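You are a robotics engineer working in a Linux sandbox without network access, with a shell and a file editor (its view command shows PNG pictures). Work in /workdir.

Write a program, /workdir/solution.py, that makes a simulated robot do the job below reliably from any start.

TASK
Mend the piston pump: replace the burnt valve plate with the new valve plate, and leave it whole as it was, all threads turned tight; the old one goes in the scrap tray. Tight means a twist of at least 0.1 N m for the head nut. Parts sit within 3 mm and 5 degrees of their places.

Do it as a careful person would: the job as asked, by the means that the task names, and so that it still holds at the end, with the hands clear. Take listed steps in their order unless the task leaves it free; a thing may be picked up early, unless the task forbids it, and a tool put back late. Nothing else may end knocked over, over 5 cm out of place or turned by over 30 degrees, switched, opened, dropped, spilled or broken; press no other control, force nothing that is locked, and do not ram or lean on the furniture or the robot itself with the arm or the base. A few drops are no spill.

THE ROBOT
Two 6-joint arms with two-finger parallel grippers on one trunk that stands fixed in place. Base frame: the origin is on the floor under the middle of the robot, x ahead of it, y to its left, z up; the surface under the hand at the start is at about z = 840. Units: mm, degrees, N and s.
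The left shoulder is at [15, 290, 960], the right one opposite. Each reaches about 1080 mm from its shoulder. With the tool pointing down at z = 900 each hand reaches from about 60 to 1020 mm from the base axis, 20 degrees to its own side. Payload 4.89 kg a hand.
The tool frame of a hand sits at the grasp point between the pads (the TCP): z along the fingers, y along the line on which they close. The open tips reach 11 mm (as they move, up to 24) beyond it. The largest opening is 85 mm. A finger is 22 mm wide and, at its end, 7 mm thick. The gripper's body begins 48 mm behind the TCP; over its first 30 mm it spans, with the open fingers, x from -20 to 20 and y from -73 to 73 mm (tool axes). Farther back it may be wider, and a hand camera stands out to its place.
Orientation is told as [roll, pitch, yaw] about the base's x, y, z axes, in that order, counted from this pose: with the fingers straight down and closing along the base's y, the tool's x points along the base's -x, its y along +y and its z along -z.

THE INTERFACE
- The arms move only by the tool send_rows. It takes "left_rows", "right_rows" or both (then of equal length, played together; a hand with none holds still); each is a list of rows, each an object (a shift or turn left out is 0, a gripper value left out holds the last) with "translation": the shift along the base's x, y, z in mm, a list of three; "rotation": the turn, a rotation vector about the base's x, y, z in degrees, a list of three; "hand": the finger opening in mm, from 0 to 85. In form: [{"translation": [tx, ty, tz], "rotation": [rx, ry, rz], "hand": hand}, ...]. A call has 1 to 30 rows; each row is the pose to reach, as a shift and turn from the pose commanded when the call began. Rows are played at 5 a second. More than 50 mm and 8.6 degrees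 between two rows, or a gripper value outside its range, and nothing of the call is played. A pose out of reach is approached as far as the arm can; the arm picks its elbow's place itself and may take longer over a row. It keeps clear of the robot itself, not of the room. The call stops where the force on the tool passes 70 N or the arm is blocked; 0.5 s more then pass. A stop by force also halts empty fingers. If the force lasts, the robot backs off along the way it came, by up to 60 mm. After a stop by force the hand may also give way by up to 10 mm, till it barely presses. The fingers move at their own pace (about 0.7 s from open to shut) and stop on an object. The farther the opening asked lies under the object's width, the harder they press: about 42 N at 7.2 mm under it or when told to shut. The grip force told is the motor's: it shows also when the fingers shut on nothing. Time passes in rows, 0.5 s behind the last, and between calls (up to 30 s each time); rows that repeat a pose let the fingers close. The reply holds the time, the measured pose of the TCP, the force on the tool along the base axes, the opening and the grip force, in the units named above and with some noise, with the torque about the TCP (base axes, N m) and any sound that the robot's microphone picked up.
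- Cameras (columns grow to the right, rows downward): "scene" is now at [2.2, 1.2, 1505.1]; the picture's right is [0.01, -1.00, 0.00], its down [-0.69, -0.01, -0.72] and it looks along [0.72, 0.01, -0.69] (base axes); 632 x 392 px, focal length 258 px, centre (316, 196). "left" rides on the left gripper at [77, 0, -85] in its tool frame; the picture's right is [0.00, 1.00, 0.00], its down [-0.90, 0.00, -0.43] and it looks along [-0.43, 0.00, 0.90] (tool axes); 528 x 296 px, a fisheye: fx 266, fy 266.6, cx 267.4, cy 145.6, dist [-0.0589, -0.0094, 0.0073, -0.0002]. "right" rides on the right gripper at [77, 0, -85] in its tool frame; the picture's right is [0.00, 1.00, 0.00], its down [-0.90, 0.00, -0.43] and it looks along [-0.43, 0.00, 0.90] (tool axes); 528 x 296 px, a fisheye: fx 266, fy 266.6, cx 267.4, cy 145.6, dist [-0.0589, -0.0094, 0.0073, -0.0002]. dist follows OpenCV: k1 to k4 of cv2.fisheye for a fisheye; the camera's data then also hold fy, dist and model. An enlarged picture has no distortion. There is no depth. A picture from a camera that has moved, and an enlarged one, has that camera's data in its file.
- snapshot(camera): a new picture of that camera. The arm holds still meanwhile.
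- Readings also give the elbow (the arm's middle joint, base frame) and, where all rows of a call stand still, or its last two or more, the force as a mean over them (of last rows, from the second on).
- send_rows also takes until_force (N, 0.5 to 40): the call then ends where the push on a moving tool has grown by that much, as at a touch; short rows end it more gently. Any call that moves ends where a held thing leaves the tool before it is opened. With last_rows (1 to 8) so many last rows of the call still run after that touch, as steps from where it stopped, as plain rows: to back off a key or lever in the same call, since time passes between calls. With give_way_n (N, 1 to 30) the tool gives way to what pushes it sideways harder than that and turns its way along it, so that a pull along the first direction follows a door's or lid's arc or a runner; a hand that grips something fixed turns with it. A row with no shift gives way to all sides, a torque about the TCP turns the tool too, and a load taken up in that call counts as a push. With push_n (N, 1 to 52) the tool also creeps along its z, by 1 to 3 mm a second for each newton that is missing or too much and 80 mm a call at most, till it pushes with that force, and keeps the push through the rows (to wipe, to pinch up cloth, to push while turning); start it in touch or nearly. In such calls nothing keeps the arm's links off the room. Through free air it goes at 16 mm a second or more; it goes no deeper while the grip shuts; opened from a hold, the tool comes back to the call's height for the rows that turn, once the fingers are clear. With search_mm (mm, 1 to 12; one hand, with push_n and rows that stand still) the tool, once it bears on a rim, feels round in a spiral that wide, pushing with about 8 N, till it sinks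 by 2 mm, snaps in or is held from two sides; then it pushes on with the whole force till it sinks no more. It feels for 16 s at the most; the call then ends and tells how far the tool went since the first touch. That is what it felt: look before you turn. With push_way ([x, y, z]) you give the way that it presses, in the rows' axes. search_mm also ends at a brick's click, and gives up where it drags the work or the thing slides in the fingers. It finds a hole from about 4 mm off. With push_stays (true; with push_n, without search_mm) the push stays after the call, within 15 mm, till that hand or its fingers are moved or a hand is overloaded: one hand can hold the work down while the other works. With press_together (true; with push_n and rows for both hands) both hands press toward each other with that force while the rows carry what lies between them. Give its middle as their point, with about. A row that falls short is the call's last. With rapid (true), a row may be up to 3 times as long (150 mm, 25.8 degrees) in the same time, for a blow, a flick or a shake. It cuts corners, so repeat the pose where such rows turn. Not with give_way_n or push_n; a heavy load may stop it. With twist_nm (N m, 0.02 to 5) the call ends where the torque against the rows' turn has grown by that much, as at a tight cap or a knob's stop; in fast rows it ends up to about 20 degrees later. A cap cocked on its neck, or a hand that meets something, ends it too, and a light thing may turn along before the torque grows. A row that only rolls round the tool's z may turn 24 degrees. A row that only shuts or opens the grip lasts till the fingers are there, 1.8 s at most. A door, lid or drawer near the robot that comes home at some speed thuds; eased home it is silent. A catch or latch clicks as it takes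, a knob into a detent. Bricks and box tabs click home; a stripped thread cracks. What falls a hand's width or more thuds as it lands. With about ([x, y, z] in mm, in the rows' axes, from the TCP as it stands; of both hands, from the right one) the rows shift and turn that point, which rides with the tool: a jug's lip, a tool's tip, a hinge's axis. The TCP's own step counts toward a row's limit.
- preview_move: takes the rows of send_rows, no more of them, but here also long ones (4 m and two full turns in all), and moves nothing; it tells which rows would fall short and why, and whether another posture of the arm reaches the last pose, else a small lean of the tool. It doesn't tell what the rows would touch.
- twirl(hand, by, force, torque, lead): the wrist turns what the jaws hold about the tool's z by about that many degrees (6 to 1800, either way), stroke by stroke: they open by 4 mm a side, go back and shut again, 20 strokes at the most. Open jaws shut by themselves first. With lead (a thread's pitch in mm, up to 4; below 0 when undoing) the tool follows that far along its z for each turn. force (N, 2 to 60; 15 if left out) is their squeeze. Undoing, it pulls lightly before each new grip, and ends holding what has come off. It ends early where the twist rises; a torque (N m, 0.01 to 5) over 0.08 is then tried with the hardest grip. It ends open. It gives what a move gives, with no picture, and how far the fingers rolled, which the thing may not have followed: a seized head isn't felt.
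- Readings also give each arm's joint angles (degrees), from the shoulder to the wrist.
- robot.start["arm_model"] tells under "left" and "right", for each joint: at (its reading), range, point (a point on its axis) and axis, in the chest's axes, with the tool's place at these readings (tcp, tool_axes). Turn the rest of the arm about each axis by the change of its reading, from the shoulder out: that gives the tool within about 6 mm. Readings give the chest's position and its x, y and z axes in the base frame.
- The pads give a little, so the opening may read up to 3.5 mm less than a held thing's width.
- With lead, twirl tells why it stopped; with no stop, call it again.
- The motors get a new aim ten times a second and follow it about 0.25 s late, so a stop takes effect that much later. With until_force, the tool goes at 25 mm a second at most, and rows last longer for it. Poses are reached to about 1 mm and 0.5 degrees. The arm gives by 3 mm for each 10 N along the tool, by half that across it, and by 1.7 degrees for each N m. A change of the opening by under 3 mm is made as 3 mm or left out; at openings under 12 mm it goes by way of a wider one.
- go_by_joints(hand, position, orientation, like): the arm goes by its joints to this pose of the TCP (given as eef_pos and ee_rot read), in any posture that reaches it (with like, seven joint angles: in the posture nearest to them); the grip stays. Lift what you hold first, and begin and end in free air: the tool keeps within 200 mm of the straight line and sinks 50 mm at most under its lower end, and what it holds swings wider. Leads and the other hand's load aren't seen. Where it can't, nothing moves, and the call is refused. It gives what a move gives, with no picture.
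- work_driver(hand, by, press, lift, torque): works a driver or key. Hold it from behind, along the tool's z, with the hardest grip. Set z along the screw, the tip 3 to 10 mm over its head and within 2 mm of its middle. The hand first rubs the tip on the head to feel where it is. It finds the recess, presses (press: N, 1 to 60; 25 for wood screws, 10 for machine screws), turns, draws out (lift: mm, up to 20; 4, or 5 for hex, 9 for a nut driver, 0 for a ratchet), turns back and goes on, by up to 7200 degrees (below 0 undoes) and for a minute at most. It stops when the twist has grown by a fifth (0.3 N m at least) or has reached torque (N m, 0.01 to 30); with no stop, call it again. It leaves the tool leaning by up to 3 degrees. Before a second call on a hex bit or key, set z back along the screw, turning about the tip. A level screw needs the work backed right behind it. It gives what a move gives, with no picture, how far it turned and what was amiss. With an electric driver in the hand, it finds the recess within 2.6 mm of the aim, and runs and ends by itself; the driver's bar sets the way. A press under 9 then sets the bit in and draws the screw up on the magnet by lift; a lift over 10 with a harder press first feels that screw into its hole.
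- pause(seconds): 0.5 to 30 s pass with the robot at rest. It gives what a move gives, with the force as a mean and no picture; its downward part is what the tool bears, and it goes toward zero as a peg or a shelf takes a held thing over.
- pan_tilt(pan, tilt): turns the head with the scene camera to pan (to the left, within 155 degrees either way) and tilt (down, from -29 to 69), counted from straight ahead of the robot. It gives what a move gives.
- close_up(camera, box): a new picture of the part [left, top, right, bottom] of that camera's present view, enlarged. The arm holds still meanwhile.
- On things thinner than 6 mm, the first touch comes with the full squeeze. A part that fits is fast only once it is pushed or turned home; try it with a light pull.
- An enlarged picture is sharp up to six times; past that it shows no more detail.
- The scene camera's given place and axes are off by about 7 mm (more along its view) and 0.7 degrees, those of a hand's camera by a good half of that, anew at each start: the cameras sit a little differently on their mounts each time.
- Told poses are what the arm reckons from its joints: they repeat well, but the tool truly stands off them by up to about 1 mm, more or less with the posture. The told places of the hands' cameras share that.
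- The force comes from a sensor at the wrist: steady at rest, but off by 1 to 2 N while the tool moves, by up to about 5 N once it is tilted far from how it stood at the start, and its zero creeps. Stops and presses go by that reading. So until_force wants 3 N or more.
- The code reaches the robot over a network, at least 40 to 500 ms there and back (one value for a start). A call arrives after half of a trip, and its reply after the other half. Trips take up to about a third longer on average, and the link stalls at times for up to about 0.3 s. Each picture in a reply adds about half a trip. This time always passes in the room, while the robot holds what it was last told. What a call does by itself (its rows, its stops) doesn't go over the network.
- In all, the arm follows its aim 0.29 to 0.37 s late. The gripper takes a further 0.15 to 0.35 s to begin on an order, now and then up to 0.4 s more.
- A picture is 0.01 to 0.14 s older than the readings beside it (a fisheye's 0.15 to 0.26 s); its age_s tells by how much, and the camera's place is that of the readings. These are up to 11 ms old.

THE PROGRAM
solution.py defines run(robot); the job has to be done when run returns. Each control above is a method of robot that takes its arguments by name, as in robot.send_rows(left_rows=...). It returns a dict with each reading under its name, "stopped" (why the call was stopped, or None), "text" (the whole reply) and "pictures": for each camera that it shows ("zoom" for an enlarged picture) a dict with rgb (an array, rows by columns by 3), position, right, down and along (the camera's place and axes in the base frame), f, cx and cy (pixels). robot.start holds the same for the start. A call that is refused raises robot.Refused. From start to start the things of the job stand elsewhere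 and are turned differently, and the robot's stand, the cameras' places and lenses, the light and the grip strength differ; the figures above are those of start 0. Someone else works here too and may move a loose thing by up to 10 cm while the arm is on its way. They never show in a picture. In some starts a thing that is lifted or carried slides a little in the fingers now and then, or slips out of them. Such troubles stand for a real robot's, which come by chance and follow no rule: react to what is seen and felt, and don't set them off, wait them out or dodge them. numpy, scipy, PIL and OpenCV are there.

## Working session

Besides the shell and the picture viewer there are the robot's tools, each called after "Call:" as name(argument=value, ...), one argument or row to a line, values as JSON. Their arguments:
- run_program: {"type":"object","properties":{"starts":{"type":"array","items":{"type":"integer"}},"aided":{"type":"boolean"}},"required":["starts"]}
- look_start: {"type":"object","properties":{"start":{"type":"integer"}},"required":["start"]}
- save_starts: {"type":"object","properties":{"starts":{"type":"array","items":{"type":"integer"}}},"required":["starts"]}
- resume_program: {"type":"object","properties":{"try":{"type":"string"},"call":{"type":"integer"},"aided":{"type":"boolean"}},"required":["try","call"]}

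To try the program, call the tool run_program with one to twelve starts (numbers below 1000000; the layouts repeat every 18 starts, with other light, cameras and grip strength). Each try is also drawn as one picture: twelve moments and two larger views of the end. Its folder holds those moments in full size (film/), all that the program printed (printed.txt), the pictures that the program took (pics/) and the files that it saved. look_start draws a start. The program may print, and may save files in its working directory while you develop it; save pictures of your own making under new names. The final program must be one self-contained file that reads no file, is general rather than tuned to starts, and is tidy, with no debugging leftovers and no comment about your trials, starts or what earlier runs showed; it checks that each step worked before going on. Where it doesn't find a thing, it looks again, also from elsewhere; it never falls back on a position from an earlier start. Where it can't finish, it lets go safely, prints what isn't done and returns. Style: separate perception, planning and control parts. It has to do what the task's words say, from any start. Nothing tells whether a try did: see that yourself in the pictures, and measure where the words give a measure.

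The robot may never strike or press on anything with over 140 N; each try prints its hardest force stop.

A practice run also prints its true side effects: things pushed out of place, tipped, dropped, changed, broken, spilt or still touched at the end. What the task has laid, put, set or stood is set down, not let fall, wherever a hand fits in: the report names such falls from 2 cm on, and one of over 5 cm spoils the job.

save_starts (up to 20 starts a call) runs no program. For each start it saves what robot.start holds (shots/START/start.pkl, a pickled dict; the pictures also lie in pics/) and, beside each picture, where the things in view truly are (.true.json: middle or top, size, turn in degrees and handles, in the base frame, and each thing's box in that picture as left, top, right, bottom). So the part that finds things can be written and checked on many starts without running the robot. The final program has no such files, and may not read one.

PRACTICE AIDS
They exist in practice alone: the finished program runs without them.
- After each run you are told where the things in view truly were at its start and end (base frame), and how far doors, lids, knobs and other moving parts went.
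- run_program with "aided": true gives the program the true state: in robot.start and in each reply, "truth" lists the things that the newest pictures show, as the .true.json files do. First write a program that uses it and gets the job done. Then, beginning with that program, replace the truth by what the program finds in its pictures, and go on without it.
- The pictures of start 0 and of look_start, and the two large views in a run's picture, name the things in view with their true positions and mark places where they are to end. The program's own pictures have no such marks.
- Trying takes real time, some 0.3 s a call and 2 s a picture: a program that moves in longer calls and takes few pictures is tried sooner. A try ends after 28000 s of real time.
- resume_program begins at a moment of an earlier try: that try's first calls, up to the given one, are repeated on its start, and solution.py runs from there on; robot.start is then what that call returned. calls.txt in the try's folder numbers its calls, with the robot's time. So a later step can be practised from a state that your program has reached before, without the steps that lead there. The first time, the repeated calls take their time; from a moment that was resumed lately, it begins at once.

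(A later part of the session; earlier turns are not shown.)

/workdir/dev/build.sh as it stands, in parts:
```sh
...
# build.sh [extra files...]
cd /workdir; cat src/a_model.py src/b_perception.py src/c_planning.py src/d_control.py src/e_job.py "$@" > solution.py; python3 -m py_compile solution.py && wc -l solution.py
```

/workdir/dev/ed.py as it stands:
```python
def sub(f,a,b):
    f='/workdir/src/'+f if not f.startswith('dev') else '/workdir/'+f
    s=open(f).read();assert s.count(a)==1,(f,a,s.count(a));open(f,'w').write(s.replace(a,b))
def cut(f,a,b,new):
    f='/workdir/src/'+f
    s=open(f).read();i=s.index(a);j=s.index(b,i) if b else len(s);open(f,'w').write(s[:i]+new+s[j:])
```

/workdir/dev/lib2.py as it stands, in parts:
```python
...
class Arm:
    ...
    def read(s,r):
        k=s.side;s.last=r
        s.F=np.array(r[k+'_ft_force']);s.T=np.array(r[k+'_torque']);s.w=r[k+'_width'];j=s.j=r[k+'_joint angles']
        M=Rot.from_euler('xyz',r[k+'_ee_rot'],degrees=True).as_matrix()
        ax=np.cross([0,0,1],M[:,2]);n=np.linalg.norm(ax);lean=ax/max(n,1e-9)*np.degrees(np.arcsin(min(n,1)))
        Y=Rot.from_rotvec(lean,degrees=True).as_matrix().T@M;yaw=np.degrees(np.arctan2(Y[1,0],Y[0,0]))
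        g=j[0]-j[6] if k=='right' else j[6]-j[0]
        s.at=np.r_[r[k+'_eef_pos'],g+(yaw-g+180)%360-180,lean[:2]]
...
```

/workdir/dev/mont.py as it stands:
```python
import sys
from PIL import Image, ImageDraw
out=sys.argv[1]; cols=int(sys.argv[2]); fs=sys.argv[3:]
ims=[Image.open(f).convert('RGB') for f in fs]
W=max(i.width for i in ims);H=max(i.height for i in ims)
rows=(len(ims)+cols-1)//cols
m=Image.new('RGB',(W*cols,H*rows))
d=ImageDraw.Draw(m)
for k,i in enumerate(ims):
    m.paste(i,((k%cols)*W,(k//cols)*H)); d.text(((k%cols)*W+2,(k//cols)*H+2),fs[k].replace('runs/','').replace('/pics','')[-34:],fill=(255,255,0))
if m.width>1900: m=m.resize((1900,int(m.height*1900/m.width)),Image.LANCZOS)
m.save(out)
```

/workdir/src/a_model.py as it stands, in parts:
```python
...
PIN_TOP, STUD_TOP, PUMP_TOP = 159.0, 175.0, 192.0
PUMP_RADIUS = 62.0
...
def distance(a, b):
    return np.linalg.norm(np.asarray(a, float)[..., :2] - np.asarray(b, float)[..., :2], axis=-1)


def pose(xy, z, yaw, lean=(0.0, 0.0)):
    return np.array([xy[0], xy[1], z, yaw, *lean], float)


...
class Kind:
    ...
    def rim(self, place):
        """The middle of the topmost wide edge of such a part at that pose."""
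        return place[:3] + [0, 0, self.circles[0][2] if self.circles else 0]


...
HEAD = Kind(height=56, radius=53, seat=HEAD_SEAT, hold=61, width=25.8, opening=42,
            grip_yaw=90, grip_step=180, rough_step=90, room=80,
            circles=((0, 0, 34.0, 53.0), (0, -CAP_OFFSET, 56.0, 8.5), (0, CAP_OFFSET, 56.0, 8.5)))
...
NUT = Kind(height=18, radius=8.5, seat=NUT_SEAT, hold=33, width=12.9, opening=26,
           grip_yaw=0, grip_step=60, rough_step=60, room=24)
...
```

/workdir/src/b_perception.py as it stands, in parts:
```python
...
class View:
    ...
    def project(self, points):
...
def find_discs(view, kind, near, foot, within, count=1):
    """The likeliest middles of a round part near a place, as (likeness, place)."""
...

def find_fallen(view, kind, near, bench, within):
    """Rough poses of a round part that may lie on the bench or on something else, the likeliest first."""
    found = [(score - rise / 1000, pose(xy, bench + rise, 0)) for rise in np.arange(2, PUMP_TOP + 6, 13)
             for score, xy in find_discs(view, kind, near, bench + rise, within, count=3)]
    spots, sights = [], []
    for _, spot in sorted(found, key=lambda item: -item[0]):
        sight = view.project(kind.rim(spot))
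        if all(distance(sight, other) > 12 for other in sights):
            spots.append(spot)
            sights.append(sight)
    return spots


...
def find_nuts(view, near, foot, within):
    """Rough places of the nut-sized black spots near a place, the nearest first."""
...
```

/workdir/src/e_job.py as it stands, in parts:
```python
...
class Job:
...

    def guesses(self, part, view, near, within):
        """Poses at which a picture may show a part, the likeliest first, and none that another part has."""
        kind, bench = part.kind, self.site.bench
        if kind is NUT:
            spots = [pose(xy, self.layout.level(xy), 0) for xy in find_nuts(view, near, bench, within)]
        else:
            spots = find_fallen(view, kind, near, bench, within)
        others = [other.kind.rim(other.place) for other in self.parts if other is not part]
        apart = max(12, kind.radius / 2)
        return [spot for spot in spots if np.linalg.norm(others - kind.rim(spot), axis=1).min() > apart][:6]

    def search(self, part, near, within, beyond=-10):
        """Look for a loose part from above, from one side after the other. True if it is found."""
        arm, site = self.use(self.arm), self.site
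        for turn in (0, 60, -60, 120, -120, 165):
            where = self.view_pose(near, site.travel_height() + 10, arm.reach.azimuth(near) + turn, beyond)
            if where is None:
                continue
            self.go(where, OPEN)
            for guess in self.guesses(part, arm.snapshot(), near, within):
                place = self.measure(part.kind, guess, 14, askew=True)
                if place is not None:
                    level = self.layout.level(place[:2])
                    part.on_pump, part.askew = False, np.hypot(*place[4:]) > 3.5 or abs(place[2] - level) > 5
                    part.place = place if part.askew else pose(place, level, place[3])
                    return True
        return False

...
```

```bash
cd /workdir && sed -n 331,600p src/e_job.py; cat dev/cfg.py dev/harness.py dev/log.py dev/full.py dev/brief.sh
```

```text
        taken, lanes = [(*self.tray[0], TRAY_SIDE / 2), *((*xy, 40) for xy in avoid)], []
        for other in (other for other in self.parts if other is not part):
            if not other.on_pump:
                taken.append((*other.xy, other.kind.radius + 15 if briefly else other.kind.room))
            if other.booked is not None and not briefly:
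                taken += list(other.booked)
                lanes += [other.booked[0, :2]] if other.kind.radius > part.kind.radius else []
        spot = self.layout.spot(part.kind, arm.reach, hand, self.arm.reach, taken, lanes)
        if spot is None:
            raise Trouble(f"no room for the {part.name}")
        return spot

    def make_room(self):
        """Book places for the parts before anything is undone. What is put back first lies nearest."""
        fetcher, way = self.best_approach(self.new, rough=True)
        holds = [(self.new, fetcher, self.holding_pose(fetcher, PLATE, way.grip[3], way.tilt))]
        holds += [(part, self.arm, self.holding_pose(self.arm, part.kind))
                  for part in (self.head, self.baffle, *self.nuts[::-1])]
        for part, arm, hand in holds:
            part.booked = footprint(part.kind, hand) + [*self.free_spot(part, arm, hand), 0]

    def park(self, part, briefly=False):
        """Lay the held part on a free piece of the bench."""
        arm, blocked = self.active, []
        hand = self.holding_pose(arm, part.kind, arm.aim[3], self.tilt)
        angle = part.place[3] + hand[3] - arm.aim[3]
        for _ in range(TRIES):
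            spot = self.free_spot(part, arm, hand, blocked, briefly)
            if self.lay(part, hand, pose(spot, self.layout.level(spot), angle)):
                return
            blocked.append(spot)
        raise Trouble(f"the {part.name} could not be laid down")

    def bring_near(self, part):
        """Fetch a part with any grip to where the working arm takes it squarely from above."""
        self.pick(part, rough=True)
        self.park(part, briefly=True)

    def lay_in_tray(self, part):
        arm = self.active
        for _ in range(TRIES):
            hand = self.holding_pose(arm, part.kind, arm.aim[3], self.tilt)
            if self.lay(part, hand, pose(self.tray[0], self.site.bench + TRAY_FLOOR, 0)):
                return
            self.look_at_tray(arm)
        raise Trouble(f"the {part.name} does not go into the tray")

    # ---- on and off the pump ---------------------------------------------------------

    def seat_pose(self, part):
        site, kind = self.site, part.kind
        yaw = self.arm.reach.yaw_like(site.xy, site.angle + kind.grip_yaw, kind.grip_step)
        return pose(site.xy, site.bench + kind.seat + kind.hold, yaw)

    def lift_off(self, part):
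        """Take head, baffle or plate off the pump."""
        arm, grip = self.use(self.arm), self.seat_pose(part)
        self.go(at_height(grip, self.site.travel_height()), part.kind.opening)
        if not (self.reach_down(part.kind, grip) and self.clasp(part)):
            raise Lost("it is not between the fingers")
        if arm.feel(at_height(arm.aim, self.site.bench + STUD_TOP + part.kind.hold + 3), force=25):
            raise Trouble(f"the {part.name} does not come off")
        part.on_pump = False

    def fit(self, part):
        """Put the held head, baffle or plate in its place on the pump, feeling for it along the fingers."""
        arm, site, kind = self.arm, self.site, part.kind
        seat = self.seat_pose(part)
        half_turns = round((arm.aim[3] + site.angle - part.place[3] - seat[3]) / 180)
        seat[3] = arm.reach.yaw_like(site.xy, seat[3] + 180 * half_turns)
        entry = at_height(seat, site.bench + (PIN_TOP if kind is BAFFLE else STUD_TOP) + kind.hold)
        self.go(shifted(entry, z=18))
        for shift in SHIFTS:
            aside = shift * heading(seat[3])
            if shift:
                arm.move(at_height(arm.aim, max(entry[2], arm.aim[2]) + 5), step=5)
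            touched = (arm.feel(shifted(entry, aside, arm.aim[2] - entry[2]), shifted(entry, aside, -6), force=7, step=3)
                       or arm.feel(shifted(seat, aside, -8), force=8))
            if touched and arm.at[2] < seat[2] + 6:
                self.note_mounted(part)
                self.release(kind.opening)
                return
        raise Trouble(f"the {part.name} does not go on")

    # ---- threads ---------------------------------------------------------------------

    def turn_pose(self, nut, turn):
        """The hand on a nut on its stud, rolled by `turn` from the middle of its range."""
        return pose(nut.xy, self.site.bench + NUT_SEAT + TURN_HOLD, self.arm.reach.azimuth(nut.xy) + turn)

    def check_nut(self):
        if not self.arm.holds(NUT):
            raise Trouble("the fingers have lost the nut")

    def undo(self, nut):
        """Unscrew a nut and lift it off its stud. A light pull after each stroke tells when it is free."""
        arm = self.use(self.arm)
        start = self.turn_pose(nut, 155 - STROKE)
        end = shifted(start, z=PITCH * STROKE / 360, yaw=STROKE)
        pulled = shifted(end, z=3.5)
        first = shifted(start, yaw=wrap(nut.place[3] - start[3] - 15, 60) + 15)
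        self.go(shifted(first, z=24), TURN_OPENING)
        unloaded = arm.push
        if arm.feel(first, force=6) or not self.clasp(nut):
            raise Lost("it is not between the fingers")
        rows = roll(arm.aim, end)
        for _ in range(14):
            arm.play(rows + [(pulled, None)])
            self.check_nut()
            nut.place[3] = end[3]
            if arm.push > unloaded - 3 and not arm.feel(shifted(pulled, z=7), force=5, step=3):
                nut.on_pump = False
                return
            rows = [(end, None), (end, TURN_OPENING), *roll(end, start), (start, 0), *roll(start, end)]
        raise Trouble("a head nut does not come off")

    def start_thread(self, nut):
        """Press the held nut lightly on its stud and turn it until a pull no longer lifts it."""
        arm, site = self.arm, self.site
        entry = pose(nut.home, site.bench + STUD_TOP + NUT.hold, arm.reach.azimuth(nut.home) + STROKE / 2)
        self.go(shifted(entry, z=14))
        unloaded = arm.push
        for shift in SHIFTS[:5]:
            aside = shift * heading(entry[3])
            if not arm.feel(shifted(entry, aside, arm.aim[2] - entry[2]), shifted(entry, aside, -8), force=4, step=3):
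                raise Trouble("the nut misses its stud")
            pressed = shifted(arm.aim, z=-1.2)
            end = shifted(pressed, z=-PITCH * STROKE / 360, yaw=-STROKE)
            arm.play([(pressed, None), *roll(pressed, end), (shifted(end, z=4.5), None)])
            if arm.push < unloaded - 3:
                self.note_mounted(nut)
                nut.place[3] = end[3]
                arm.play([(shifted(end, z=1), None)])
                return
            arm.move(shifted(arm.aim, z=5), shifted(arm.aim, z=5, yaw=STROKE))
        raise Trouble("the nut does not take on its thread")

    def run_down(self, nut):
        """Turn a started nut down, stroke by stroke, until it is tight."""
        arm, turned_by = self.arm, STROKE
        top = shifted(self.turn_pose(nut, STROKE / 2), z=0.5)
        end = shifted(top, z=-PITCH * STROKE / 360, yaw=-STROKE)
        for _ in range(14):
            start = shifted(top, yaw=wrap(arm.aim[3] - top[3] + 20, 60) - 20)
            arm.play([(arm.aim, TURN_OPENING), *roll(arm.aim, start), (start, None)])
            slack = arm.twist
            arm.fingers(0)
            self.check_nut()
            pace = 23.5 if turned_by + STROKE < 360 * FREE_TURNS else 6
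            met = arm.play(roll(start, end, pace), twist_nm=0.06)
            turned_by += start[3] - arm.aim[3]
            nut.place[3] = arm.aim[3]
            if met and self.tighten(slack, end[3] - 12) and turned_by > 360 * (FREE_TURNS - 1):
                return
        raise Trouble("a head nut does not get tight")

    def tighten(self, slack, limit):
        """Turn on in small steps until the twist is reached or the fingers yield. True if the nut is tight."""
        arm, twists = self.arm, [0.0, 0.0]
        while len(twists) < 16 and arm.aim[3] > limit and arm.width < NUT.width + 1:
            arm.play([(shifted(arm.aim, yaw=-2.5), None)] * 3)
            twists.append(arm.twist - slack)
            if min(twists[-2:]) > TIGHT_ENOUGH and twists[-1] > TIGHT:
                break
            if len(twists) > 6 and twists[-1] < 0.05:
                return False
        return sorted(twists)[-2] > TIGHT_ENOUGH

    def screw_on(self, nut):
        self.start_thread(nut)
        self.run_down(nut)
        self.release(TURN_OPENING)

    # ---- the whole -------------------------------------------------------------------

    def take(self, part):
        if not part.on_pump:
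            self.pick(part)
        elif part.kind is NUT:
            self.undo(part)
        else:
            self.lift_off(part)

    def let_go(self):
        """Leave a held part on the pump if it sits there, or else lay it on the bench."""
        part = self.held
        if part and part.on_pump:
            self.release(TURN_OPENING if part.kind is NUT else part.kind.opening)
        elif part:
            self.park(part, briefly=True)

    def carry(self, part, take, put):
        """Take a part and put it somewhere, starting over after a slip or a step that failed."""
        for tries_left in range(TRIES - 1, -1, -1):
            try:
                take(part)
                put(part)
                return
            except Lost as lost:
                print(f"Looking for the {part.name}: {lost}.")
                self.find_again(part)
            except Trouble as trouble:
                if not tries_left:
                    raise
                print(f"Trying again: {trouble}.")
                self.let_go()
                self.back_out(self.active)
        raise Trouble(f"the {part.name} keeps getting lost")

    def inspect(self):
        """Look that the burnt plate lies in the tray and that the head sits in its place."""
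        site = self.site
        self.look_at_tray()
        if not (self.search(self.burnt, self.tray[0], 150) and in_square(self.burnt.xy, *self.tray, PLATE.radius * 2)):
            raise Trouble("the burnt plate does not lie in the tray")
        views = (self.head_view(self.arm.reach.azimuth(site.xy) + turn, 18) for turn in (0, -60, 60))
        found = next(filter(None, views), None)
        if found is None or distance(found[1], site.xy) > 3 or abs(wrap(found[1][3] - site.angle)) > 5:
            raise Trouble("the head is not in its place")

    def withdraw(self):
        """Let go of what is held and take the hand away from the bench."""
        for step in (self.let_go, lambda: self.held and self.lay_in_tray(self.held),
                     lambda: self.active and self.rest(self.active)):
            try:
                step()
            except (Trouble, self.robot.Refused) as trouble:
                print(f"While withdrawing: {trouble}.")

    def steps(self):
        """The job as a list of (what, how)."""
        def moves(verb, parts, put, take=self.take):
            return [(f"{verb} the {part.name}", partial(self.carry, part, take, put)) for part in parts]

        return [("find the pump", self.survey),
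                ("find the new valve plate", self.find_new_plate),
                ("set up the second arm", self.ready_helper),
                ("find room for the parts", self.make_room),
                *moves("take off", [*self.nuts, self.head, self.baffle], self.park),
                ("find the scrap tray", self.look_at_tray),
                *moves("scrap", [self.burnt], self.lay_in_tray),
                *moves("fetch", [self.new], partial(self.park, briefly=True), partial(self.pick, rough=True)),
                *moves("fit", [self.new, self.baffle, self.head], self.fit),
                *moves("screw on", self.nuts[::-1], self.screw_on),
                ("inspect the work", self.inspect)]


def run(robot):
    job = Job(robot)
    steps = job.steps()
    try:
        while steps:
            steps[0][1]()
            steps.pop(0)
        print("The pump is mended.")
    except (Trouble, robot.Refused) as trouble:
        print(f"Stopped: {trouble}. Not done: {'; '.join(what for what, _ in steps)}.")
    job.withdraw()
UNTIL=15
DROPS={4:[lambda d,h,p:d>200 and h<80],
 8:[lambda d,h,p:h>195],
 9:[lambda d,h,p:d>70],
 11:[lambda d,h,p:d>110],
 13:[lambda d,h,p:d<15],
 15:[lambda d,h,p:d<130 and h>195]}
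FROM=('/workdir/runs/027_start3',9)
import pickle
_G=globals();_KEEP=('Job','Arm','Reach','Site','Layout','Chart','Part','View','PLATE','HEAD','BAFFLE','NUT','NO_FIX')
def _enc(o,memo):
    for n in _KEEP:
        if o is _G[n]: return ('@',n)
    if type(o).__name__ in _KEEP:
        if id(o) in memo: return ('#',id(o))
        memo[id(o)]=1
        return ('$',id(o),type(o).__name__,{k:_enc(v,memo) for k,v in vars(o).items()})
    return [_enc(v,memo) for v in o] if isinstance(o,list) else o
def _dec(o,memo):
    if isinstance(o,tuple) and isinstance(o[0],str):
        if o[0]=='@': return _G[o[1]]
        if o[0]=='#': return memo[o[1]]
        x=memo[o[1]]=object.__new__(_G[o[2]]);x.__dict__.update({k:_dec(v,memo) for k,v in o[3].items()});return x
    return [_dec(v,memo) for v in o] if isinstance(o,list) else o
DROPS={};FROM=None;UNTIL=99
def run(robot):
    robot=_Log(robot)
    if FROM:
        job=_dec(pickle.load(open(FROM[0]+'/state_%d.pkl'%FROM[1],'rb')),{});job.robot=robot
        for a in job.arms: a.robot=robot
    else: job=Job(robot)
    todo=[]
    if not hasattr(Arm,'_send0'): Arm._send0=Arm._send
    def send(self,rows,guards):
        if job.held and todo:
            k=job.held.kind
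            for i,(w,o) in enumerate(rows):
                if todo[0](distance(w,job.site.xy),w[2]-job.site.bench-k.hold,job.held):
                    todo.pop(0);print('DROP at',np.round(w))
                    rest=(rows[i+1:i+3]+[rows[-1]]*2)[:2]
                    Arm._send0(self,rows[:i]+[(w,min(85,self.width+25))]+[(x,None) for x,_ in rest],{})
                    job.held=None;self.robot.pause(seconds=0.5)
                    raise Lost('dev drop')
        return Arm._send0(self,rows,guards)
    Arm._send=send
    try:
        for i,(what,how) in enumerate(job.steps()):
            if FROM and i<FROM[1]: continue
            if i>UNTIL: break
            job.robot=None
            for a in job.arms: a.robot=None
            if i in (4,8,9,11,12,13,14,15,16,17): pickle.dump(_enc(job,{}),open('state_%d.pkl'%i,'wb'))
            job.robot=robot
            for a in job.arms: a.robot=robot
            print('==',i,what,'after call',robot.n);todo[:]=DROPS.get(i,[])
            how()
            if 'find' not in what: _truth(robot,what.split()[-1][:4].replace('head','pad'))
        print('DONE')
    except (Trouble,robot.Refused) as e: print('STOPPED',e)
    todo[:]=[]
    job.withdraw()
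# ---- dev logging ----
import time as _time
class _Log:
    def __init__(s, r): s._r = r; s.start = r.start; s.Refused = r.Refused; s.n = 0; s.truth = r.start.get('truth'); s.t0 = _time.time()
    def __getattr__(s, name):
        f = getattr(s._r, name)
        def call(**kw):
            import sys
            fr = sys._getframe(1); who = []
            while fr:
                if fr.f_code.co_name not in ('_send', 'send', 'play', '<genexpr>', 'glide', 'run', '_run', '<module>', '_run_code', '_run_module_as_main'): who.append(fr.f_code.co_name)
                fr = fr.f_back
            r = f(**kw); s.n += 1
            if r.get('truth'): s.truth = r['truth']
            w = '<'.join(who[:3])
            if name == 'send_rows':
                k = 'left' if 'left_rows' in kw else 'right'
                st = (r['stopped'] or '')
                st = 'TWIST' if 'torque grew' in st else 'TOUCH' if 'changed by as much' in st else st[:200]
                ex = {a: b for a, b in r.items() if not a.startswith(('left', 'right', 'chest', 'head', 'pictures', 'stopped')) and a not in ('t', 'text', 'truth')}
                print(s.n, r['t'], k[0], w, len(kw[k + '_rows']), r[k + '_eef_pos'], r[k + '_ee_rot'], 'F', r[k + '_ft_force'], 'Tz', r[k + '_torque'][2], 'w', r[k + '_width'], round(r[k + '_grip_force']), st, ex or '', 'real', round(_time.time() - s.t0))
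            else:
                print(s.n, name, w, kw, 'real', round(_time.time() - s.t0))
            return r
        return call
def _truth(robot, *names):
    for t in robot.truth or []:
        if any(n in t['name'] for n in names): print('      T', [v for k, v in t.items() if k not in ('box', 'size')])
def _spy(name):
    f = globals()[name]
    def g(*a, **k):
        t = _time.time(); r = f(*a, **k)
        def sh(v):
            if isinstance(v, (tuple, list)): return [sh(x) for x in v]
            return np.round(v, 2).tolist() if isinstance(v, (np.ndarray, float)) else v
        print('   ', name, [sh(x) for x in a[1:] if isinstance(x, (np.ndarray, float, int))], '->', sh(r), '%.1fs' % (_time.time() - t)); return r
    globals()[name] = g
for _n in ('find_pump', 'find_tray', 'measure_disc', 'measure_fallen', 'calibrate', 'measure_nut', 'find_nuts'): _spy(_n)
_run=run
def run(robot):
    robot=_Log(robot)
    st=Job.steps
    def steps(self):
        def w(what,how):
            def f():
                print('==',what);how()
                if 'find' not in what: _truth(robot,'valve','oil','pad','nut','tray')
            return f
        return [(a,w(a,b)) for a,b in st(self)]
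    Job.steps=steps
    try: _run(robot)
    finally: Job.steps=st
#!/bin/bash
# brief.sh run : the gist of a logged run
grep -E "^==|DROP|^Look|^Try|STOPPED|^Stopped|DONE|mended|^      T|fallen|While|left the tool|limit|heard|Error" /workdir/runs/$1/printed.txt | cut -c1-${2:-170}
```

```bash
cd /workdir && ls runs/028_start3 runs/028_start3/pics | head -70; grep -E "fallen" runs/028_start3/printed.txt | grep -v "> None" | head -20 | cut -c1-200; head -30 runs/028_start3/printed.txt | cut -c1-220
```

```text
runs/028_start3:
calls.txt
film
film.png
pics
printed.txt
solution.py
state_9.pkl

runs/028_start3/pics:
177_right.json
177_right.png
178_zoom.json
178_zoom.png
179_zoom.json
179_zoom.png
181_zoom.json
181_zoom.png
182_zoom.json
182_zoom.png
183_zoom.json
183_zoom.png
184_zoom.json
184_zoom.png
186_right.json
186_right.png
187_zoom.json
187_zoom.png
188_zoom.json
188_zoom.png
189_zoom.json
189_zoom.png
190_zoom.json
190_zoom.png
191_zoom.json
191_zoom.png
192_zoom.json
192_zoom.png
194_right.json
194_right.png
195_zoom.json
195_zoom.png
196_zoom.json
196_zoom.png
197_zoom.json
197_zoom.png
198_zoom.json
198_zoom.png
199_zoom.json
199_zoom.png
200_zoom.json
200_zoom.png
203_right.json
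203_right.png
204_zoom.json
204_zoom.png
205_zoom.json
205_zoom.png
206_zoom.json
206_zoom.png
207_zoom.json
207_zoom.png
208_zoom.json
208_zoom.png
209_zoom.json
209_zoom.png
212_right.json
212_right.png
213_zoom.json
213_zoom.png
    measure_fallen [[550.1, -190.9, 1037.6, 0.0, 0.0, 0.0], 14] -> [552.57, -186.6, 1043.28, -0.0, 0.62, -0.13] 0.3s
    measure_fallen [[530.47, -306.2, 1037.6, 0.0, 0.0, 0.0], 14] -> [543.92, -297.09, 1056.94, 0.0, -0.17, -0.53] 0.3s
    measure_fallen [[731.82, -235.19, 1037.6, 0.0, 0.0, 0.0], 14] -> [723.32, -242.25, 1046.27, 0.01, -0.29, -0.58] 0.2s
    measure_fallen [[791.22, -202.85, 1037.6, 0.0, 0.0, 0.0], 14] -> [785.44, -207.83, 1045.2, -0.0, -0.49, 0.09] 0.3s
    measure_fallen [[829.34, -183.43, 1037.6, 0.0, 0.0, 0.0], 14] -> [824.2, -188.06, 1045.33, -0.0, -0.55, 0.08] 0.2s
    measure_fallen [[743.6, -216.16, 998.6, 0.0, 0.0, 0.0], 14] -> [739.29, -228.22, 978.01, -0.0, 6.46, 20.32] 0.2s
    measure_fallen [[801.19, -194.82, 1037.6, 0.0, 0.0, 0.0], 14] -> [795.46, -199.18, 1045.71, -0.0, -0.51, 0.09] 0.2s
    measure_fallen [[834.86, -177.78, 1037.6, 0.0, 0.0, 0.0], 14] -> [830.55, -182.89, 1045.32, -0.0, -0.53, 0.02] 0.2s
    measure_fallen [[745.45, -213.99, 998.6, 0.0, 0.0, 0.0], 14] -> [740.96, -226.75, 977.81, -0.0, 5.21, 22.1] 0.2s
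    measure_fallen [[802.86, -193.35, 1037.6, 0.0, 0.0, 0.0], 14] -> [796.54, -198.89, 1045.44, -0.0, -0.53, 0.1] 0.2s
    measure_fallen [[717.44, -274.99, 907.6, 0.0, 0.0, 0.0], 14] -> [721.37, -251.16, 979.21, 0.02, 31.27, 3.17] 0.2s
    measure_fallen [[790.77, -123.26, 1037.6, 0.0, 0.0, 0.0], 14] -> [784.42, -126.67, 1046.45, 0.0, 0.6, 0.23] 0.2s
    measure_fallen [[718.82, -238.77, 972.6, 0.0, 0.0, 0.0], 14] -> [718.5, -234.44, 977.74, -0.0, 9.69, -0.55] 0.2s
    measure_fallen [[709.9, -244.54, 972.6, 0.0, 0.0, 0.0], 14] -> [711.55, -240.02, 977.56, -0.01, 18.52, -7.57] 0.2s
    measure_fallen [[783.95, -202.12, 1037.6, 0.0, 0.0, 0.0], 14] -> [778.31, -206.63, 1044.97, 0.0, -0.54, 0.08] 0.2s
    measure_fallen [[735.21, -281.23, 881.6, 0.0, 0.0, 0.0], 14] -> [716.44, -253.03, 979.15, 0.0, 33.7, -1.51] 0.3s
    measure_fallen [[712.34, -255.63, 959.6, 0.0, 0.0, 0.0], 14] -> [711.32, -244.79, 977.67, 0.01, 24.09, -7.47] 0.2s
    measure_fallen [[785.22, -119.89, 1037.6, 0.0, 0.0, 0.0], 14] -> [778.25, -123.08, 1046.35, -0.0, 0.67, 0.17] 0.3s
    measure_fallen [[717.15, -238.18, 972.6, 0.0, 0.0, 0.0], 14] -> [717.16, -233.57, 977.92, 0.01, 9.05, -2.03] 0.2s
    measure_fallen [[788.06, -198.67, 1037.6, 0.0, 0.0, 0.0], 14] -> [781.96, -202.86, 1045.0, -0.0, -0.52, 0.12] 0.3s
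== 9 take off the oil baffle after call 0
1 544.8 r move<travel<go 13 [725.1, -98.5, 1069.3] [0.0, 0.1, 0.0] F [-0.2, -0.2, 0.4] Tz -0.03 w 53.6 0   real 3
2 548.4 r feel<reach_down<lift_off 13 [725.2, -99.2, 1011.5] [0.1, 0.0, -0.1] F [-0.2, 0.5, 0.1] Tz -0.01 w 53.6 0   real 6
3 550.8 r fingers<clasp<lift_off 1 [725.2, -99.2, 1011.8] [0.1, 0.0, -0.1] F [0.1, 0.5, 0.3] Tz -0.01 w 41.6 26   real 8
4 553.2 r feel<lift_off<take 7 [725.1, -99.3, 1042.7] [0.1, 0.0, -0.1] F [-0.4, 0.6, -1.1] Tz -0.03 w 41.6 26   real 11
DROP at [ 657. -123. 1069.   15.    0.    0.]
5 557.2 r move<travel<go 10 [589.7, -146.8, 1068.5] [0.1, 0.0, 15.1] F [-0.1, 0.0, -0.4] Tz -0.02 w 67.1 0   real 16
6 pause move<travel<go {'seconds': 0.5} real 17
Looking for the oil baffle: dev drop.
7 559.9 r move<back_out<find_again 1 [589.5, -146.9, 1080.9] [0.1, 0.0, 15.1] F [0.1, 0.3, -0.1] Tz -0.03 w 67.1 0   real 17
8 562.5 r move<travel<go 1 [580.5, -149.1, 1090.4] [0.1, 0.0, 14.2] F [0.4, 0.3, 0.0] Tz -0.03 w 85.1 0   real 19
9 snapshot snapshot<search<find_again {'camera': 'right'} real 20
10 close_up close_up<measure<search {'camera': 'right', 'box': [114, 125, 194, 205]} real 22
    measure_disc [[731.6, -285.4, 834.6, 0.0, 9.0, -9.0], 14] -> None 0.1s
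    measure_disc [[731.6, -285.4, 842.6, 0.0, 18.0, -9.0], 14] -> None 0.0s
    measure_disc [[731.6, -285.4, 850.6, 0.0, 18.0, -9.0], 14] -> None 0.0s
    measure_disc [[731.6, -285.4, 842.6, 0.0, 9.0, -9.0], 14] -> None 0.0s
    measure_fallen [[731.6, -285.4, 842.6, 0.0, 0.0, 0.0], 14] -> None 0.4s
11 close_up close_up<measure<search {'camera': 'right', 'box': [271, 126, 351, 206]} real 24
    measure_disc [[659.6, -63.4, 876.6, 0.0, 0.0, 0.0], 14] -> None 0.1s
    measure_disc [[659.6, -63.4, 868.6, 0.0, 0.0, 0.0], 14] -> None 0.0s
    measure_disc [[659.6, -63.4, 876.6, 0.0, 9.0, 0.0], 14] -> None 0.0s
    measure_disc [[659.6, -63.4, 876.6, 0.0, 0.0, 9.0], 14] -> None 0.0s
    measure_fallen [[659.6, -63.4, 868.6, 0.0, 0.0, 0.0], 14] -> None 0.4s
12 close_up close_up<measure<search {'camera': 'right', 'box': [221, 195, 301, 275]} real 25
    measure_disc [[820.1, -91.9, 842.6, 0.0, 0.0, 0.0], 14] -> None 0.0s
    measure_disc [[820.1, -91.9, 834.6, 0.0, 0.0, 0.0], 14] -> None 0.0s
    measure_disc [[820.1, -91.9, 850.6, 0.0, 0.0, 0.0], 14] -> None 0.1s
    measure_disc [[820.1, -91.9, 842.6, 0.0, 9.0, 0.0], 14] -> None 0.1s
    measure_fallen [[820.1, -91.9, 842.6, 0.0, 0.0, 0.0], 14] -> None 0.4s
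```

```bash
cd /workdir && cd runs/028_start3/pics && python3 ../../../dev/mont.py /tmp/m.png 2 177_right.png 186_right.png 194_right.png 203_right.png && cd /workdir && grep -n "measure_fallen" runs/028_start3/printed.txt | grep -v "> None" | head -3 | cut -c1-40; sed -n '/^3[0-9] /p' runs/028_start3/printed.txt | cut -c1-150
```

```text
168:    measure_fallen [[550.1, -190.9, 
326:    measure_fallen [[530.47, -306.2,
454:    measure_fallen [[731.82, -235.19
30 close_up close_up<measure<search {'camera': 'right', 'box': [368, 144, 448, 224]} real 58
31 close_up close_up<measure<search {'camera': 'right', 'box': [48, 77, 169, 198]} real 60
32 598.1 r move<travel<go 26 [596.4, -153.8, 1090.5] [0.0, -0.1, 134.4] F [-0.3, 0.3, 0.2] Tz -0.03 w 85.1 0   real 65
33 snapshot snapshot<search<find_again {'camera': 'right'} real 66
34 close_up close_up<measure<search {'camera': 'right', 'box': [362, 0, 500, 138]} real 68
35 close_up close_up<measure<search {'camera': 'right', 'box': [294, 185, 374, 265]} real 69
36 close_up close_up<measure<search {'camera': 'right', 'box': [31, 0, 111, 80]} real 71
37 close_up close_up<measure<search {'camera': 'right', 'box': [385, 39, 465, 119]} real 73
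38 close_up close_up<measure<search {'camera': 'right', 'box': [131, 204, 211, 284]} real 74
39 close_up close_up<measure<search {'camera': 'right', 'box': [55, 0, 135, 80]} real 76
```

View /tmp/m.png

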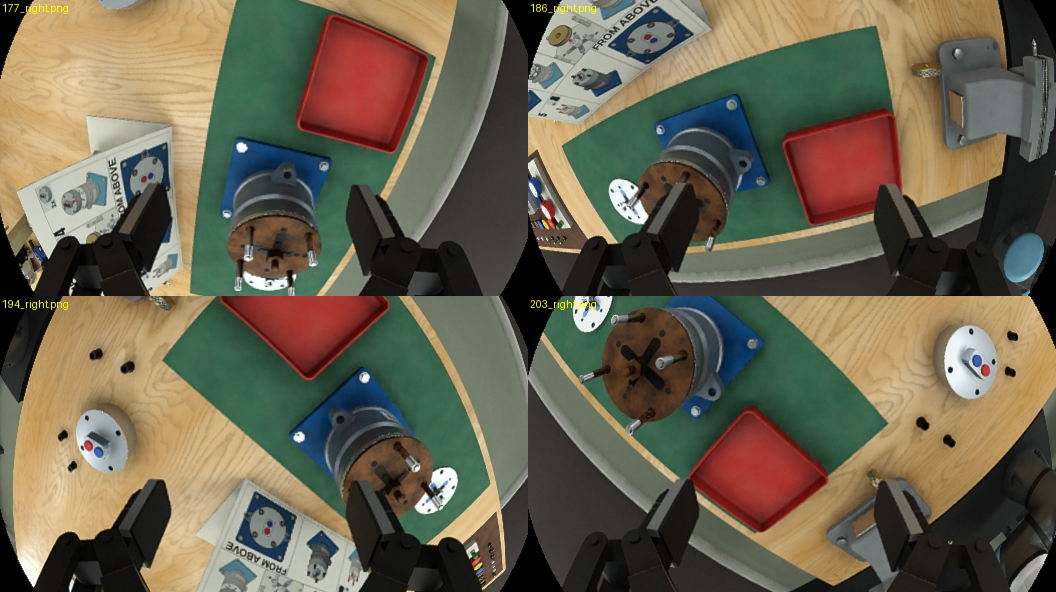

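```bash
cd /workdir && for l in 168 326 454; do sed -n "$((l-6)),${l}p" runs/028_start3/printed.txt | grep -E "close_up|fallen" | cut -c1-150; done; grep -n "978.01" runs/028_start3/printed.txt | cut -c1-30
```

```text
    measure_fallen [[847.1, -82.9, 868.6, 0.0, 0.0, 0.0], 14] -> None 0.6s
43 close_up close_up<measure<search {'camera': 'right', 'box': [164, 174, 283, 293]} real 86
    measure_fallen [[550.1, -190.9, 1037.6, 0.0, 0.0, 0.0], 14] -> [552.57, -186.6, 1043.28, -0.0, 0.62, -0.13] 0.3s
    measure_fallen [[710.47, -69.2, 959.6, 0.0, 0.0, 0.0], 14] -> None 0.4s
79 close_up close_up<measure<search {'camera': 'right', 'box': [337, 0, 464, 127]} real 146
    measure_fallen [[530.47, -306.2, 1037.6, 0.0, 0.0, 0.0], 14] -> [543.92, -297.09, 1056.94, 0.0, -0.17, -0.53] 0.3s
    measure_fallen [[463.32, -359.69, 855.6, 0.0, 0.0, 0.0], 14] -> None 0.4s
110 close_up close_up<measure<search {'camera': 'right', 'box': [0, 72, 92, 164]} real 196
    measure_fallen [[731.82, -235.19, 1037.6, 0.0, 0.0, 0.0], 14] -> [723.32, -242.25, 1046.27, 0.01, -0.29, -0.58] 0.2s
647:    measure_disc [[743.6, 
648:    measure_fallen [[743.6
656:    measure_fallen [[739.2
```

```bash
cd /workdir && sed -n 640,648p runs/028_start3/printed.txt | cut -c1-100; cd runs/028_start3/pics; ls | grep -E "^(21[0-2]|24[6-8]|27[7-9])_.*png"; ls | sed -n '1,400p' | grep png | tr '\n' ' ' | cut -c1-900
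```

```text
    measure_disc [[917.6, -87.16, 928.6, 0.0, 0.0, 9.0], 14] -> None 0.1s
    measure_disc [[917.6, -87.16, 928.6, 0.0, -9.0, 0.0], 14] -> None 0.0s
    measure_disc [[917.6, -87.16, 920.6, 0.0, -9.0, 0.0], 14] -> None 0.0s
    measure_fallen [[917.6, -87.16, 920.6, 0.0, 0.0, 0.0], 14] -> None 0.4s
161 773.3 r move<travel<go 9 [818.3, -180.2, 1111.0] [0.1, 0.0, -52.6] F [0.3, -0.7, 0.1] Tz -0.02 w
162 snapshot snapshot<search<pick {'camera': 'right'} real 273
163 close_up close_up<measure<search {'camera': 'right', 'box': [112, 53, 215, 156]} real 275
    measure_disc [[743.6, -216.16, 990.6, 0.0, 9.0, 18.0], 14] -> [739.29, -228.22, 978.01, -0.0, 6.
    measure_fallen [[743.6, -216.16, 998.6, 0.0, 0.0, 0.0], 14] -> [739.29, -228.22, 978.01, -0.0, 6
212_right.png
246_zoom.png
247_zoom.png
277_zoom.png
278_zoom.png
279_zoom.png
177_right.png 178_zoom.png 179_zoom.png 181_zoom.png 182_zoom.png 183_zoom.png 184_zoom.png 186_right.png 187_zoom.png 188_zoom.png 189_zoom.png 190_zoom.png 191_zoom.png 192_zoom.png 194_right.png 195_zoom.png 196_zoom.png 197_zoom.png 198_zoom.png 199_zoom.png 200_zoom.png 203_right.png 204_zoom.png 205_zoom.png 206_zoom.png 207_zoom.png 208_zoom.png 209_zoom.png 212_right.png 213_zoom.png 216_zoom.png 219_right.png 220_zoom.png 221_zoom.png 222_zoom.png 223_zoom.png 225_zoom.png 226_zoom.png 228_right.png 229_zoom.png 230_zoom.png 231_zoom.png 232_zoom.png 233_zoom.png 234_zoom.png 236_right.png 237_zoom.png 238_zoom.png 239_zoom.png 240_zoom.png 241_zoom.png 242_zoom.png 244_right.png 245_zoom.png 246_zoom.png 247_zoom.png 249_zoom.png 250_zoom.png 251_zoom.png 254_zoom.png 257_right.png 258_zoom.png 259_zoom.png 260_zoom.png 261_zoom.png 262_zoom.png 263_zoom.png 265_right.png 266_z
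```

```bash
cd /workdir/runs/028_start3/pics && python3 - <<'E'
import json,glob,os
fs=sorted(glob.glob('*_zoom.png'))
# map by order: n-th close_up in the log
import re
L=open('../printed.txt').read().split('\n')
k=-1;out=[]
for l in L:
    if re.match(r'\d+ close_up',l): k+=1
    if 'measure_fallen' in l and '> None' not in l: out.append(fs[k])
print(out[:8])
os.system('python3 /workdir/dev/mont.py /tmp/m.png 3 '+' '.join([out[0],out[1],out[2],out[3],out[5],out[10]]))
E
```

```text
['213_zoom.png', '251_zoom.png', '283_zoom.png', '298_zoom.png', '314_zoom.png', '337_zoom.png', '353_zoom.png', '368_zoom.png']
```

View /tmp/m.png

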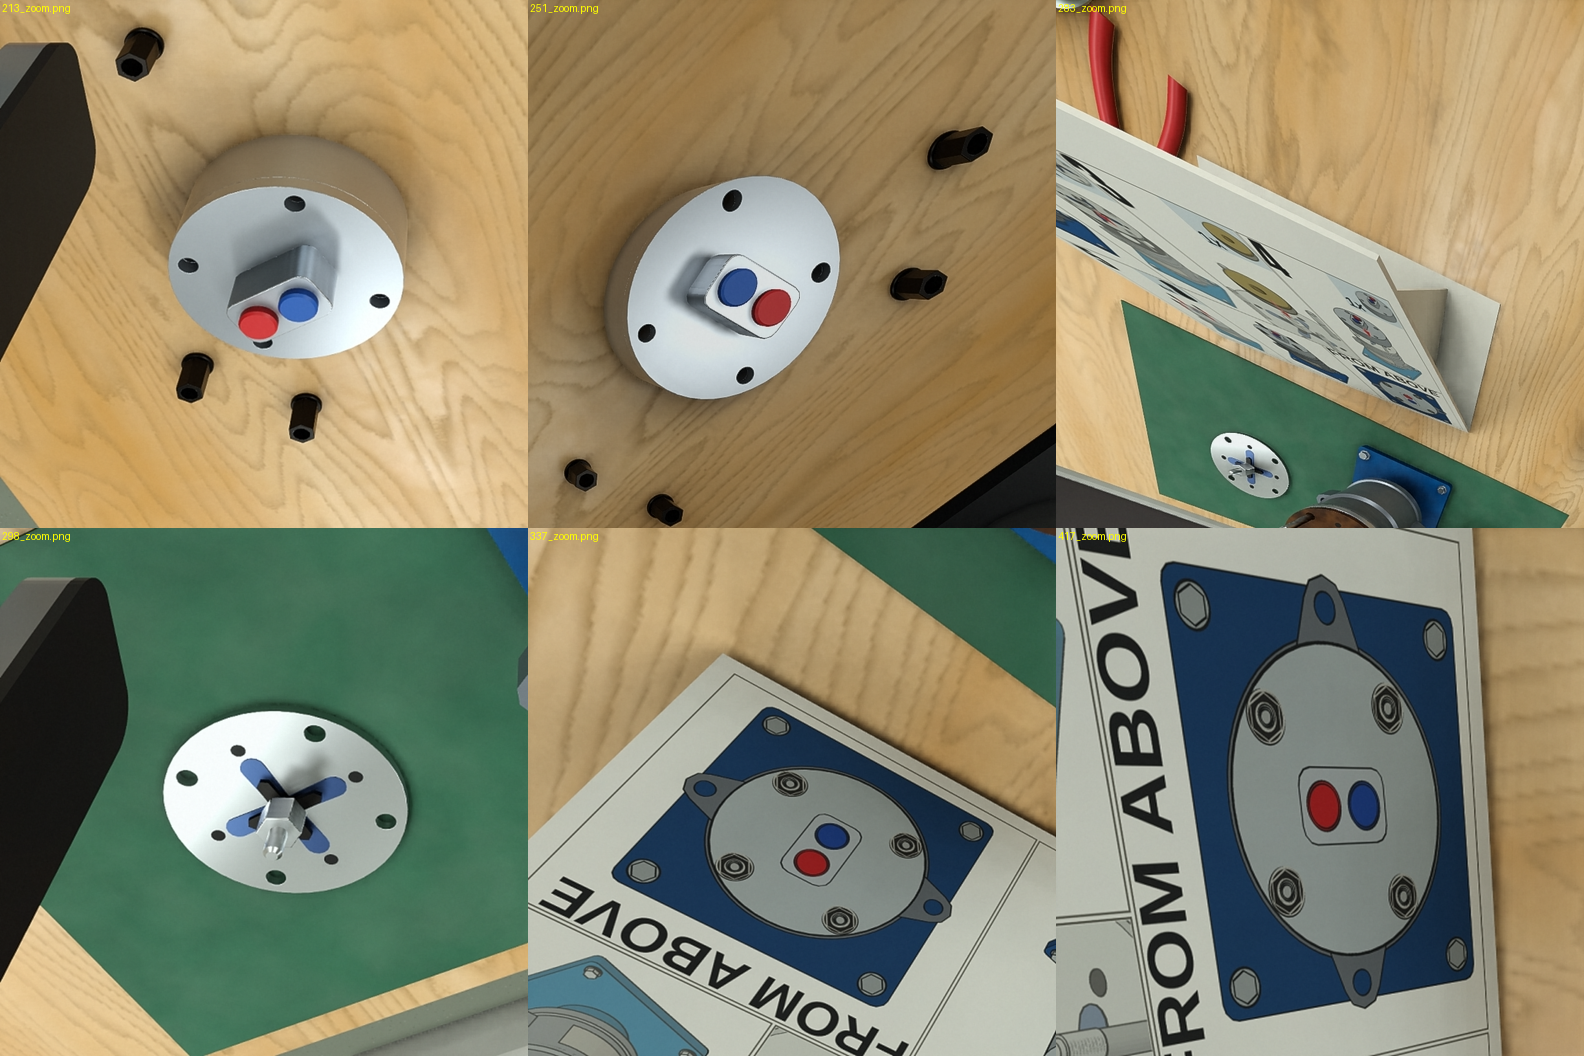

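```bash
cd /workdir && python3 - <<'E'
import sys; sys.path.insert(0,'/workdir/dev')
from ed import *
sub('b_perception.py','''def find_fallen(view, kind, near, bench, within):
    """Rough poses of a round part that may lie on the bench or on something else, the likeliest first."""
    found = [(score - rise / 1000, pose(xy, bench + rise, 0)) for rise in np.arange(2, PUMP_TOP + 6, 13)
             for score, xy in find_discs(view, kind, near, bench + rise, within, count=3)]
    spots, sights = [], []
    for _, spot in sorted(found, key=lambda item: -item[0]):
        sight = view.project(kind.rim(spot))
        if all(distance(sight, other) > 12 for other in sights):''','''def find_fallen(view, kind, near, bench, within, possible):
    """Rough poses of a round part, on the bench or on something else, that are `possible`; the likeliest first."""
    found = [(score - rise / 1000, pose(xy, bench + rise, 0)) for rise in np.arange(2, PUMP_TOP + 6, 13)
             for score, xy in find_discs(view, kind, near, bench + rise, within, count=4)]
    spots, sights = [], []
    for _, spot in sorted(found, key=lambda item: -item[0]):
        sight = view.project(kind.rim(spot))
        if possible(spot) and all(distance(sight, other) > 12 for other in sights):''')
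cut('e_job.py','    def guesses(self','    def search(self','''    def may_lie(self, part, place):
        """Whether a loose part can have that pose: it must rest on something, and not be where another one is."""
        kind, site = part.kind, self.site
        on_pump = distance(place, site.xy) < PUMP_RADIUS + kind.radius / 2
        others = [other.kind.rim(other.place) for other in self.parts if other is not part]
        return (-6 < place[2] - site.bench < (PUMP_TOP if on_pump else HEAD.height) + 6
                and np.linalg.norm(others - kind.rim(place), axis=1).min() > max(12, kind.radius / 2))

    def guesses(self, part, view, near, within):
        """Poses at which a picture may show a part, the likeliest first."""
        bench, possible = self.site.bench, partial(self.may_lie, part)
        if part.kind is not NUT:
            return find_fallen(view, part.kind, near, bench, within, possible)[:5]
        spots = (pose(xy, self.layout.level(xy), 0) for xy in find_nuts(view, near, bench, within))
        return list(filter(possible, spots))[:5]

''')
sub('e_job.py','''                if place is not None:
                    level = self''','''                if place is not None and self.may_lie(part, place):
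                    level = self''')
E
cat dev/ed.py; sed -n '/def may_lie/,/def is_seated/p' src/e_job.py; dev/build.sh dev/log.py dev/full.py; python3 -c "import solution"
```

```text
def sub(f,a,b):
    f='/workdir/src/'+f if not f.startswith('dev') else '/workdir/'+f
    s=open(f).read();assert s.count(a)==1,(f,a,s.count(a));open(f,'w').write(s.replace(a,b))
def cut(f,a,b,new):
    f='/workdir/src/'+f
    s=open(f).read();i=s.index(a);j=s.index(b,i) if b else len(s);open(f,'w').write(s[:i]+new+s[j:])
    def may_lie(self, part, place):
        """Whether a loose part can have that pose: it must rest on something, and not be where another one is."""
        kind, site = part.kind, self.site
        on_pump = distance(place, site.xy) < PUMP_RADIUS + kind.radius / 2
        others = [other.kind.rim(other.place) for other in self.parts if other is not part]
        return (-6 < place[2] - site.bench < (PUMP_TOP if on_pump else HEAD.height) + 6
                and np.linalg.norm(others - kind.rim(place), axis=1).min() > max(12, kind.radius / 2))

    def guesses(self, part, view, near, within):
        """Poses at which a picture may show a part, the likeliest first."""
        bench, possible = self.site.bench, partial(self.may_lie, part)
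        if part.kind is not NUT:
            return find_fallen(view, part.kind, near, bench, within, possible)[:5]
        spots = (pose(xy, self.layout.level(xy), 0) for xy in find_nuts(view, near, bench, within))
        return list(filter(possible, spots))[:5]

    def search(self, part, near, within, beyond=-10):
        """Look for a loose part from above, from one side after the other. True if it is found."""
        arm, site = self.use(self.arm), self.site
        for turn in (0, 60, -60, 120, -120, 165):
            where = self.view_pose(near, site.travel_height() + 10, arm.reach.azimuth(near) + turn, beyond)
            if where is None:
                continue
            self.go(where, OPEN)
            for guess in self.guesses(part, arm.snapshot(), near, within):
                place = self.measure(part.kind, guess, 14, askew=True)
                if place is not None and self.may_lie(part, place):
                    level = self.layout.level(place[:2])
                    part.on_pump, part.askew = False, np.hypot(*place[4:]) > 3.5 or abs(place[2] - level) > 5
                    part.place = place if part.askew else pose(place, level, place[3])
                    return True
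        return False

    def is_seated(self, part):
1494 solution.py
```

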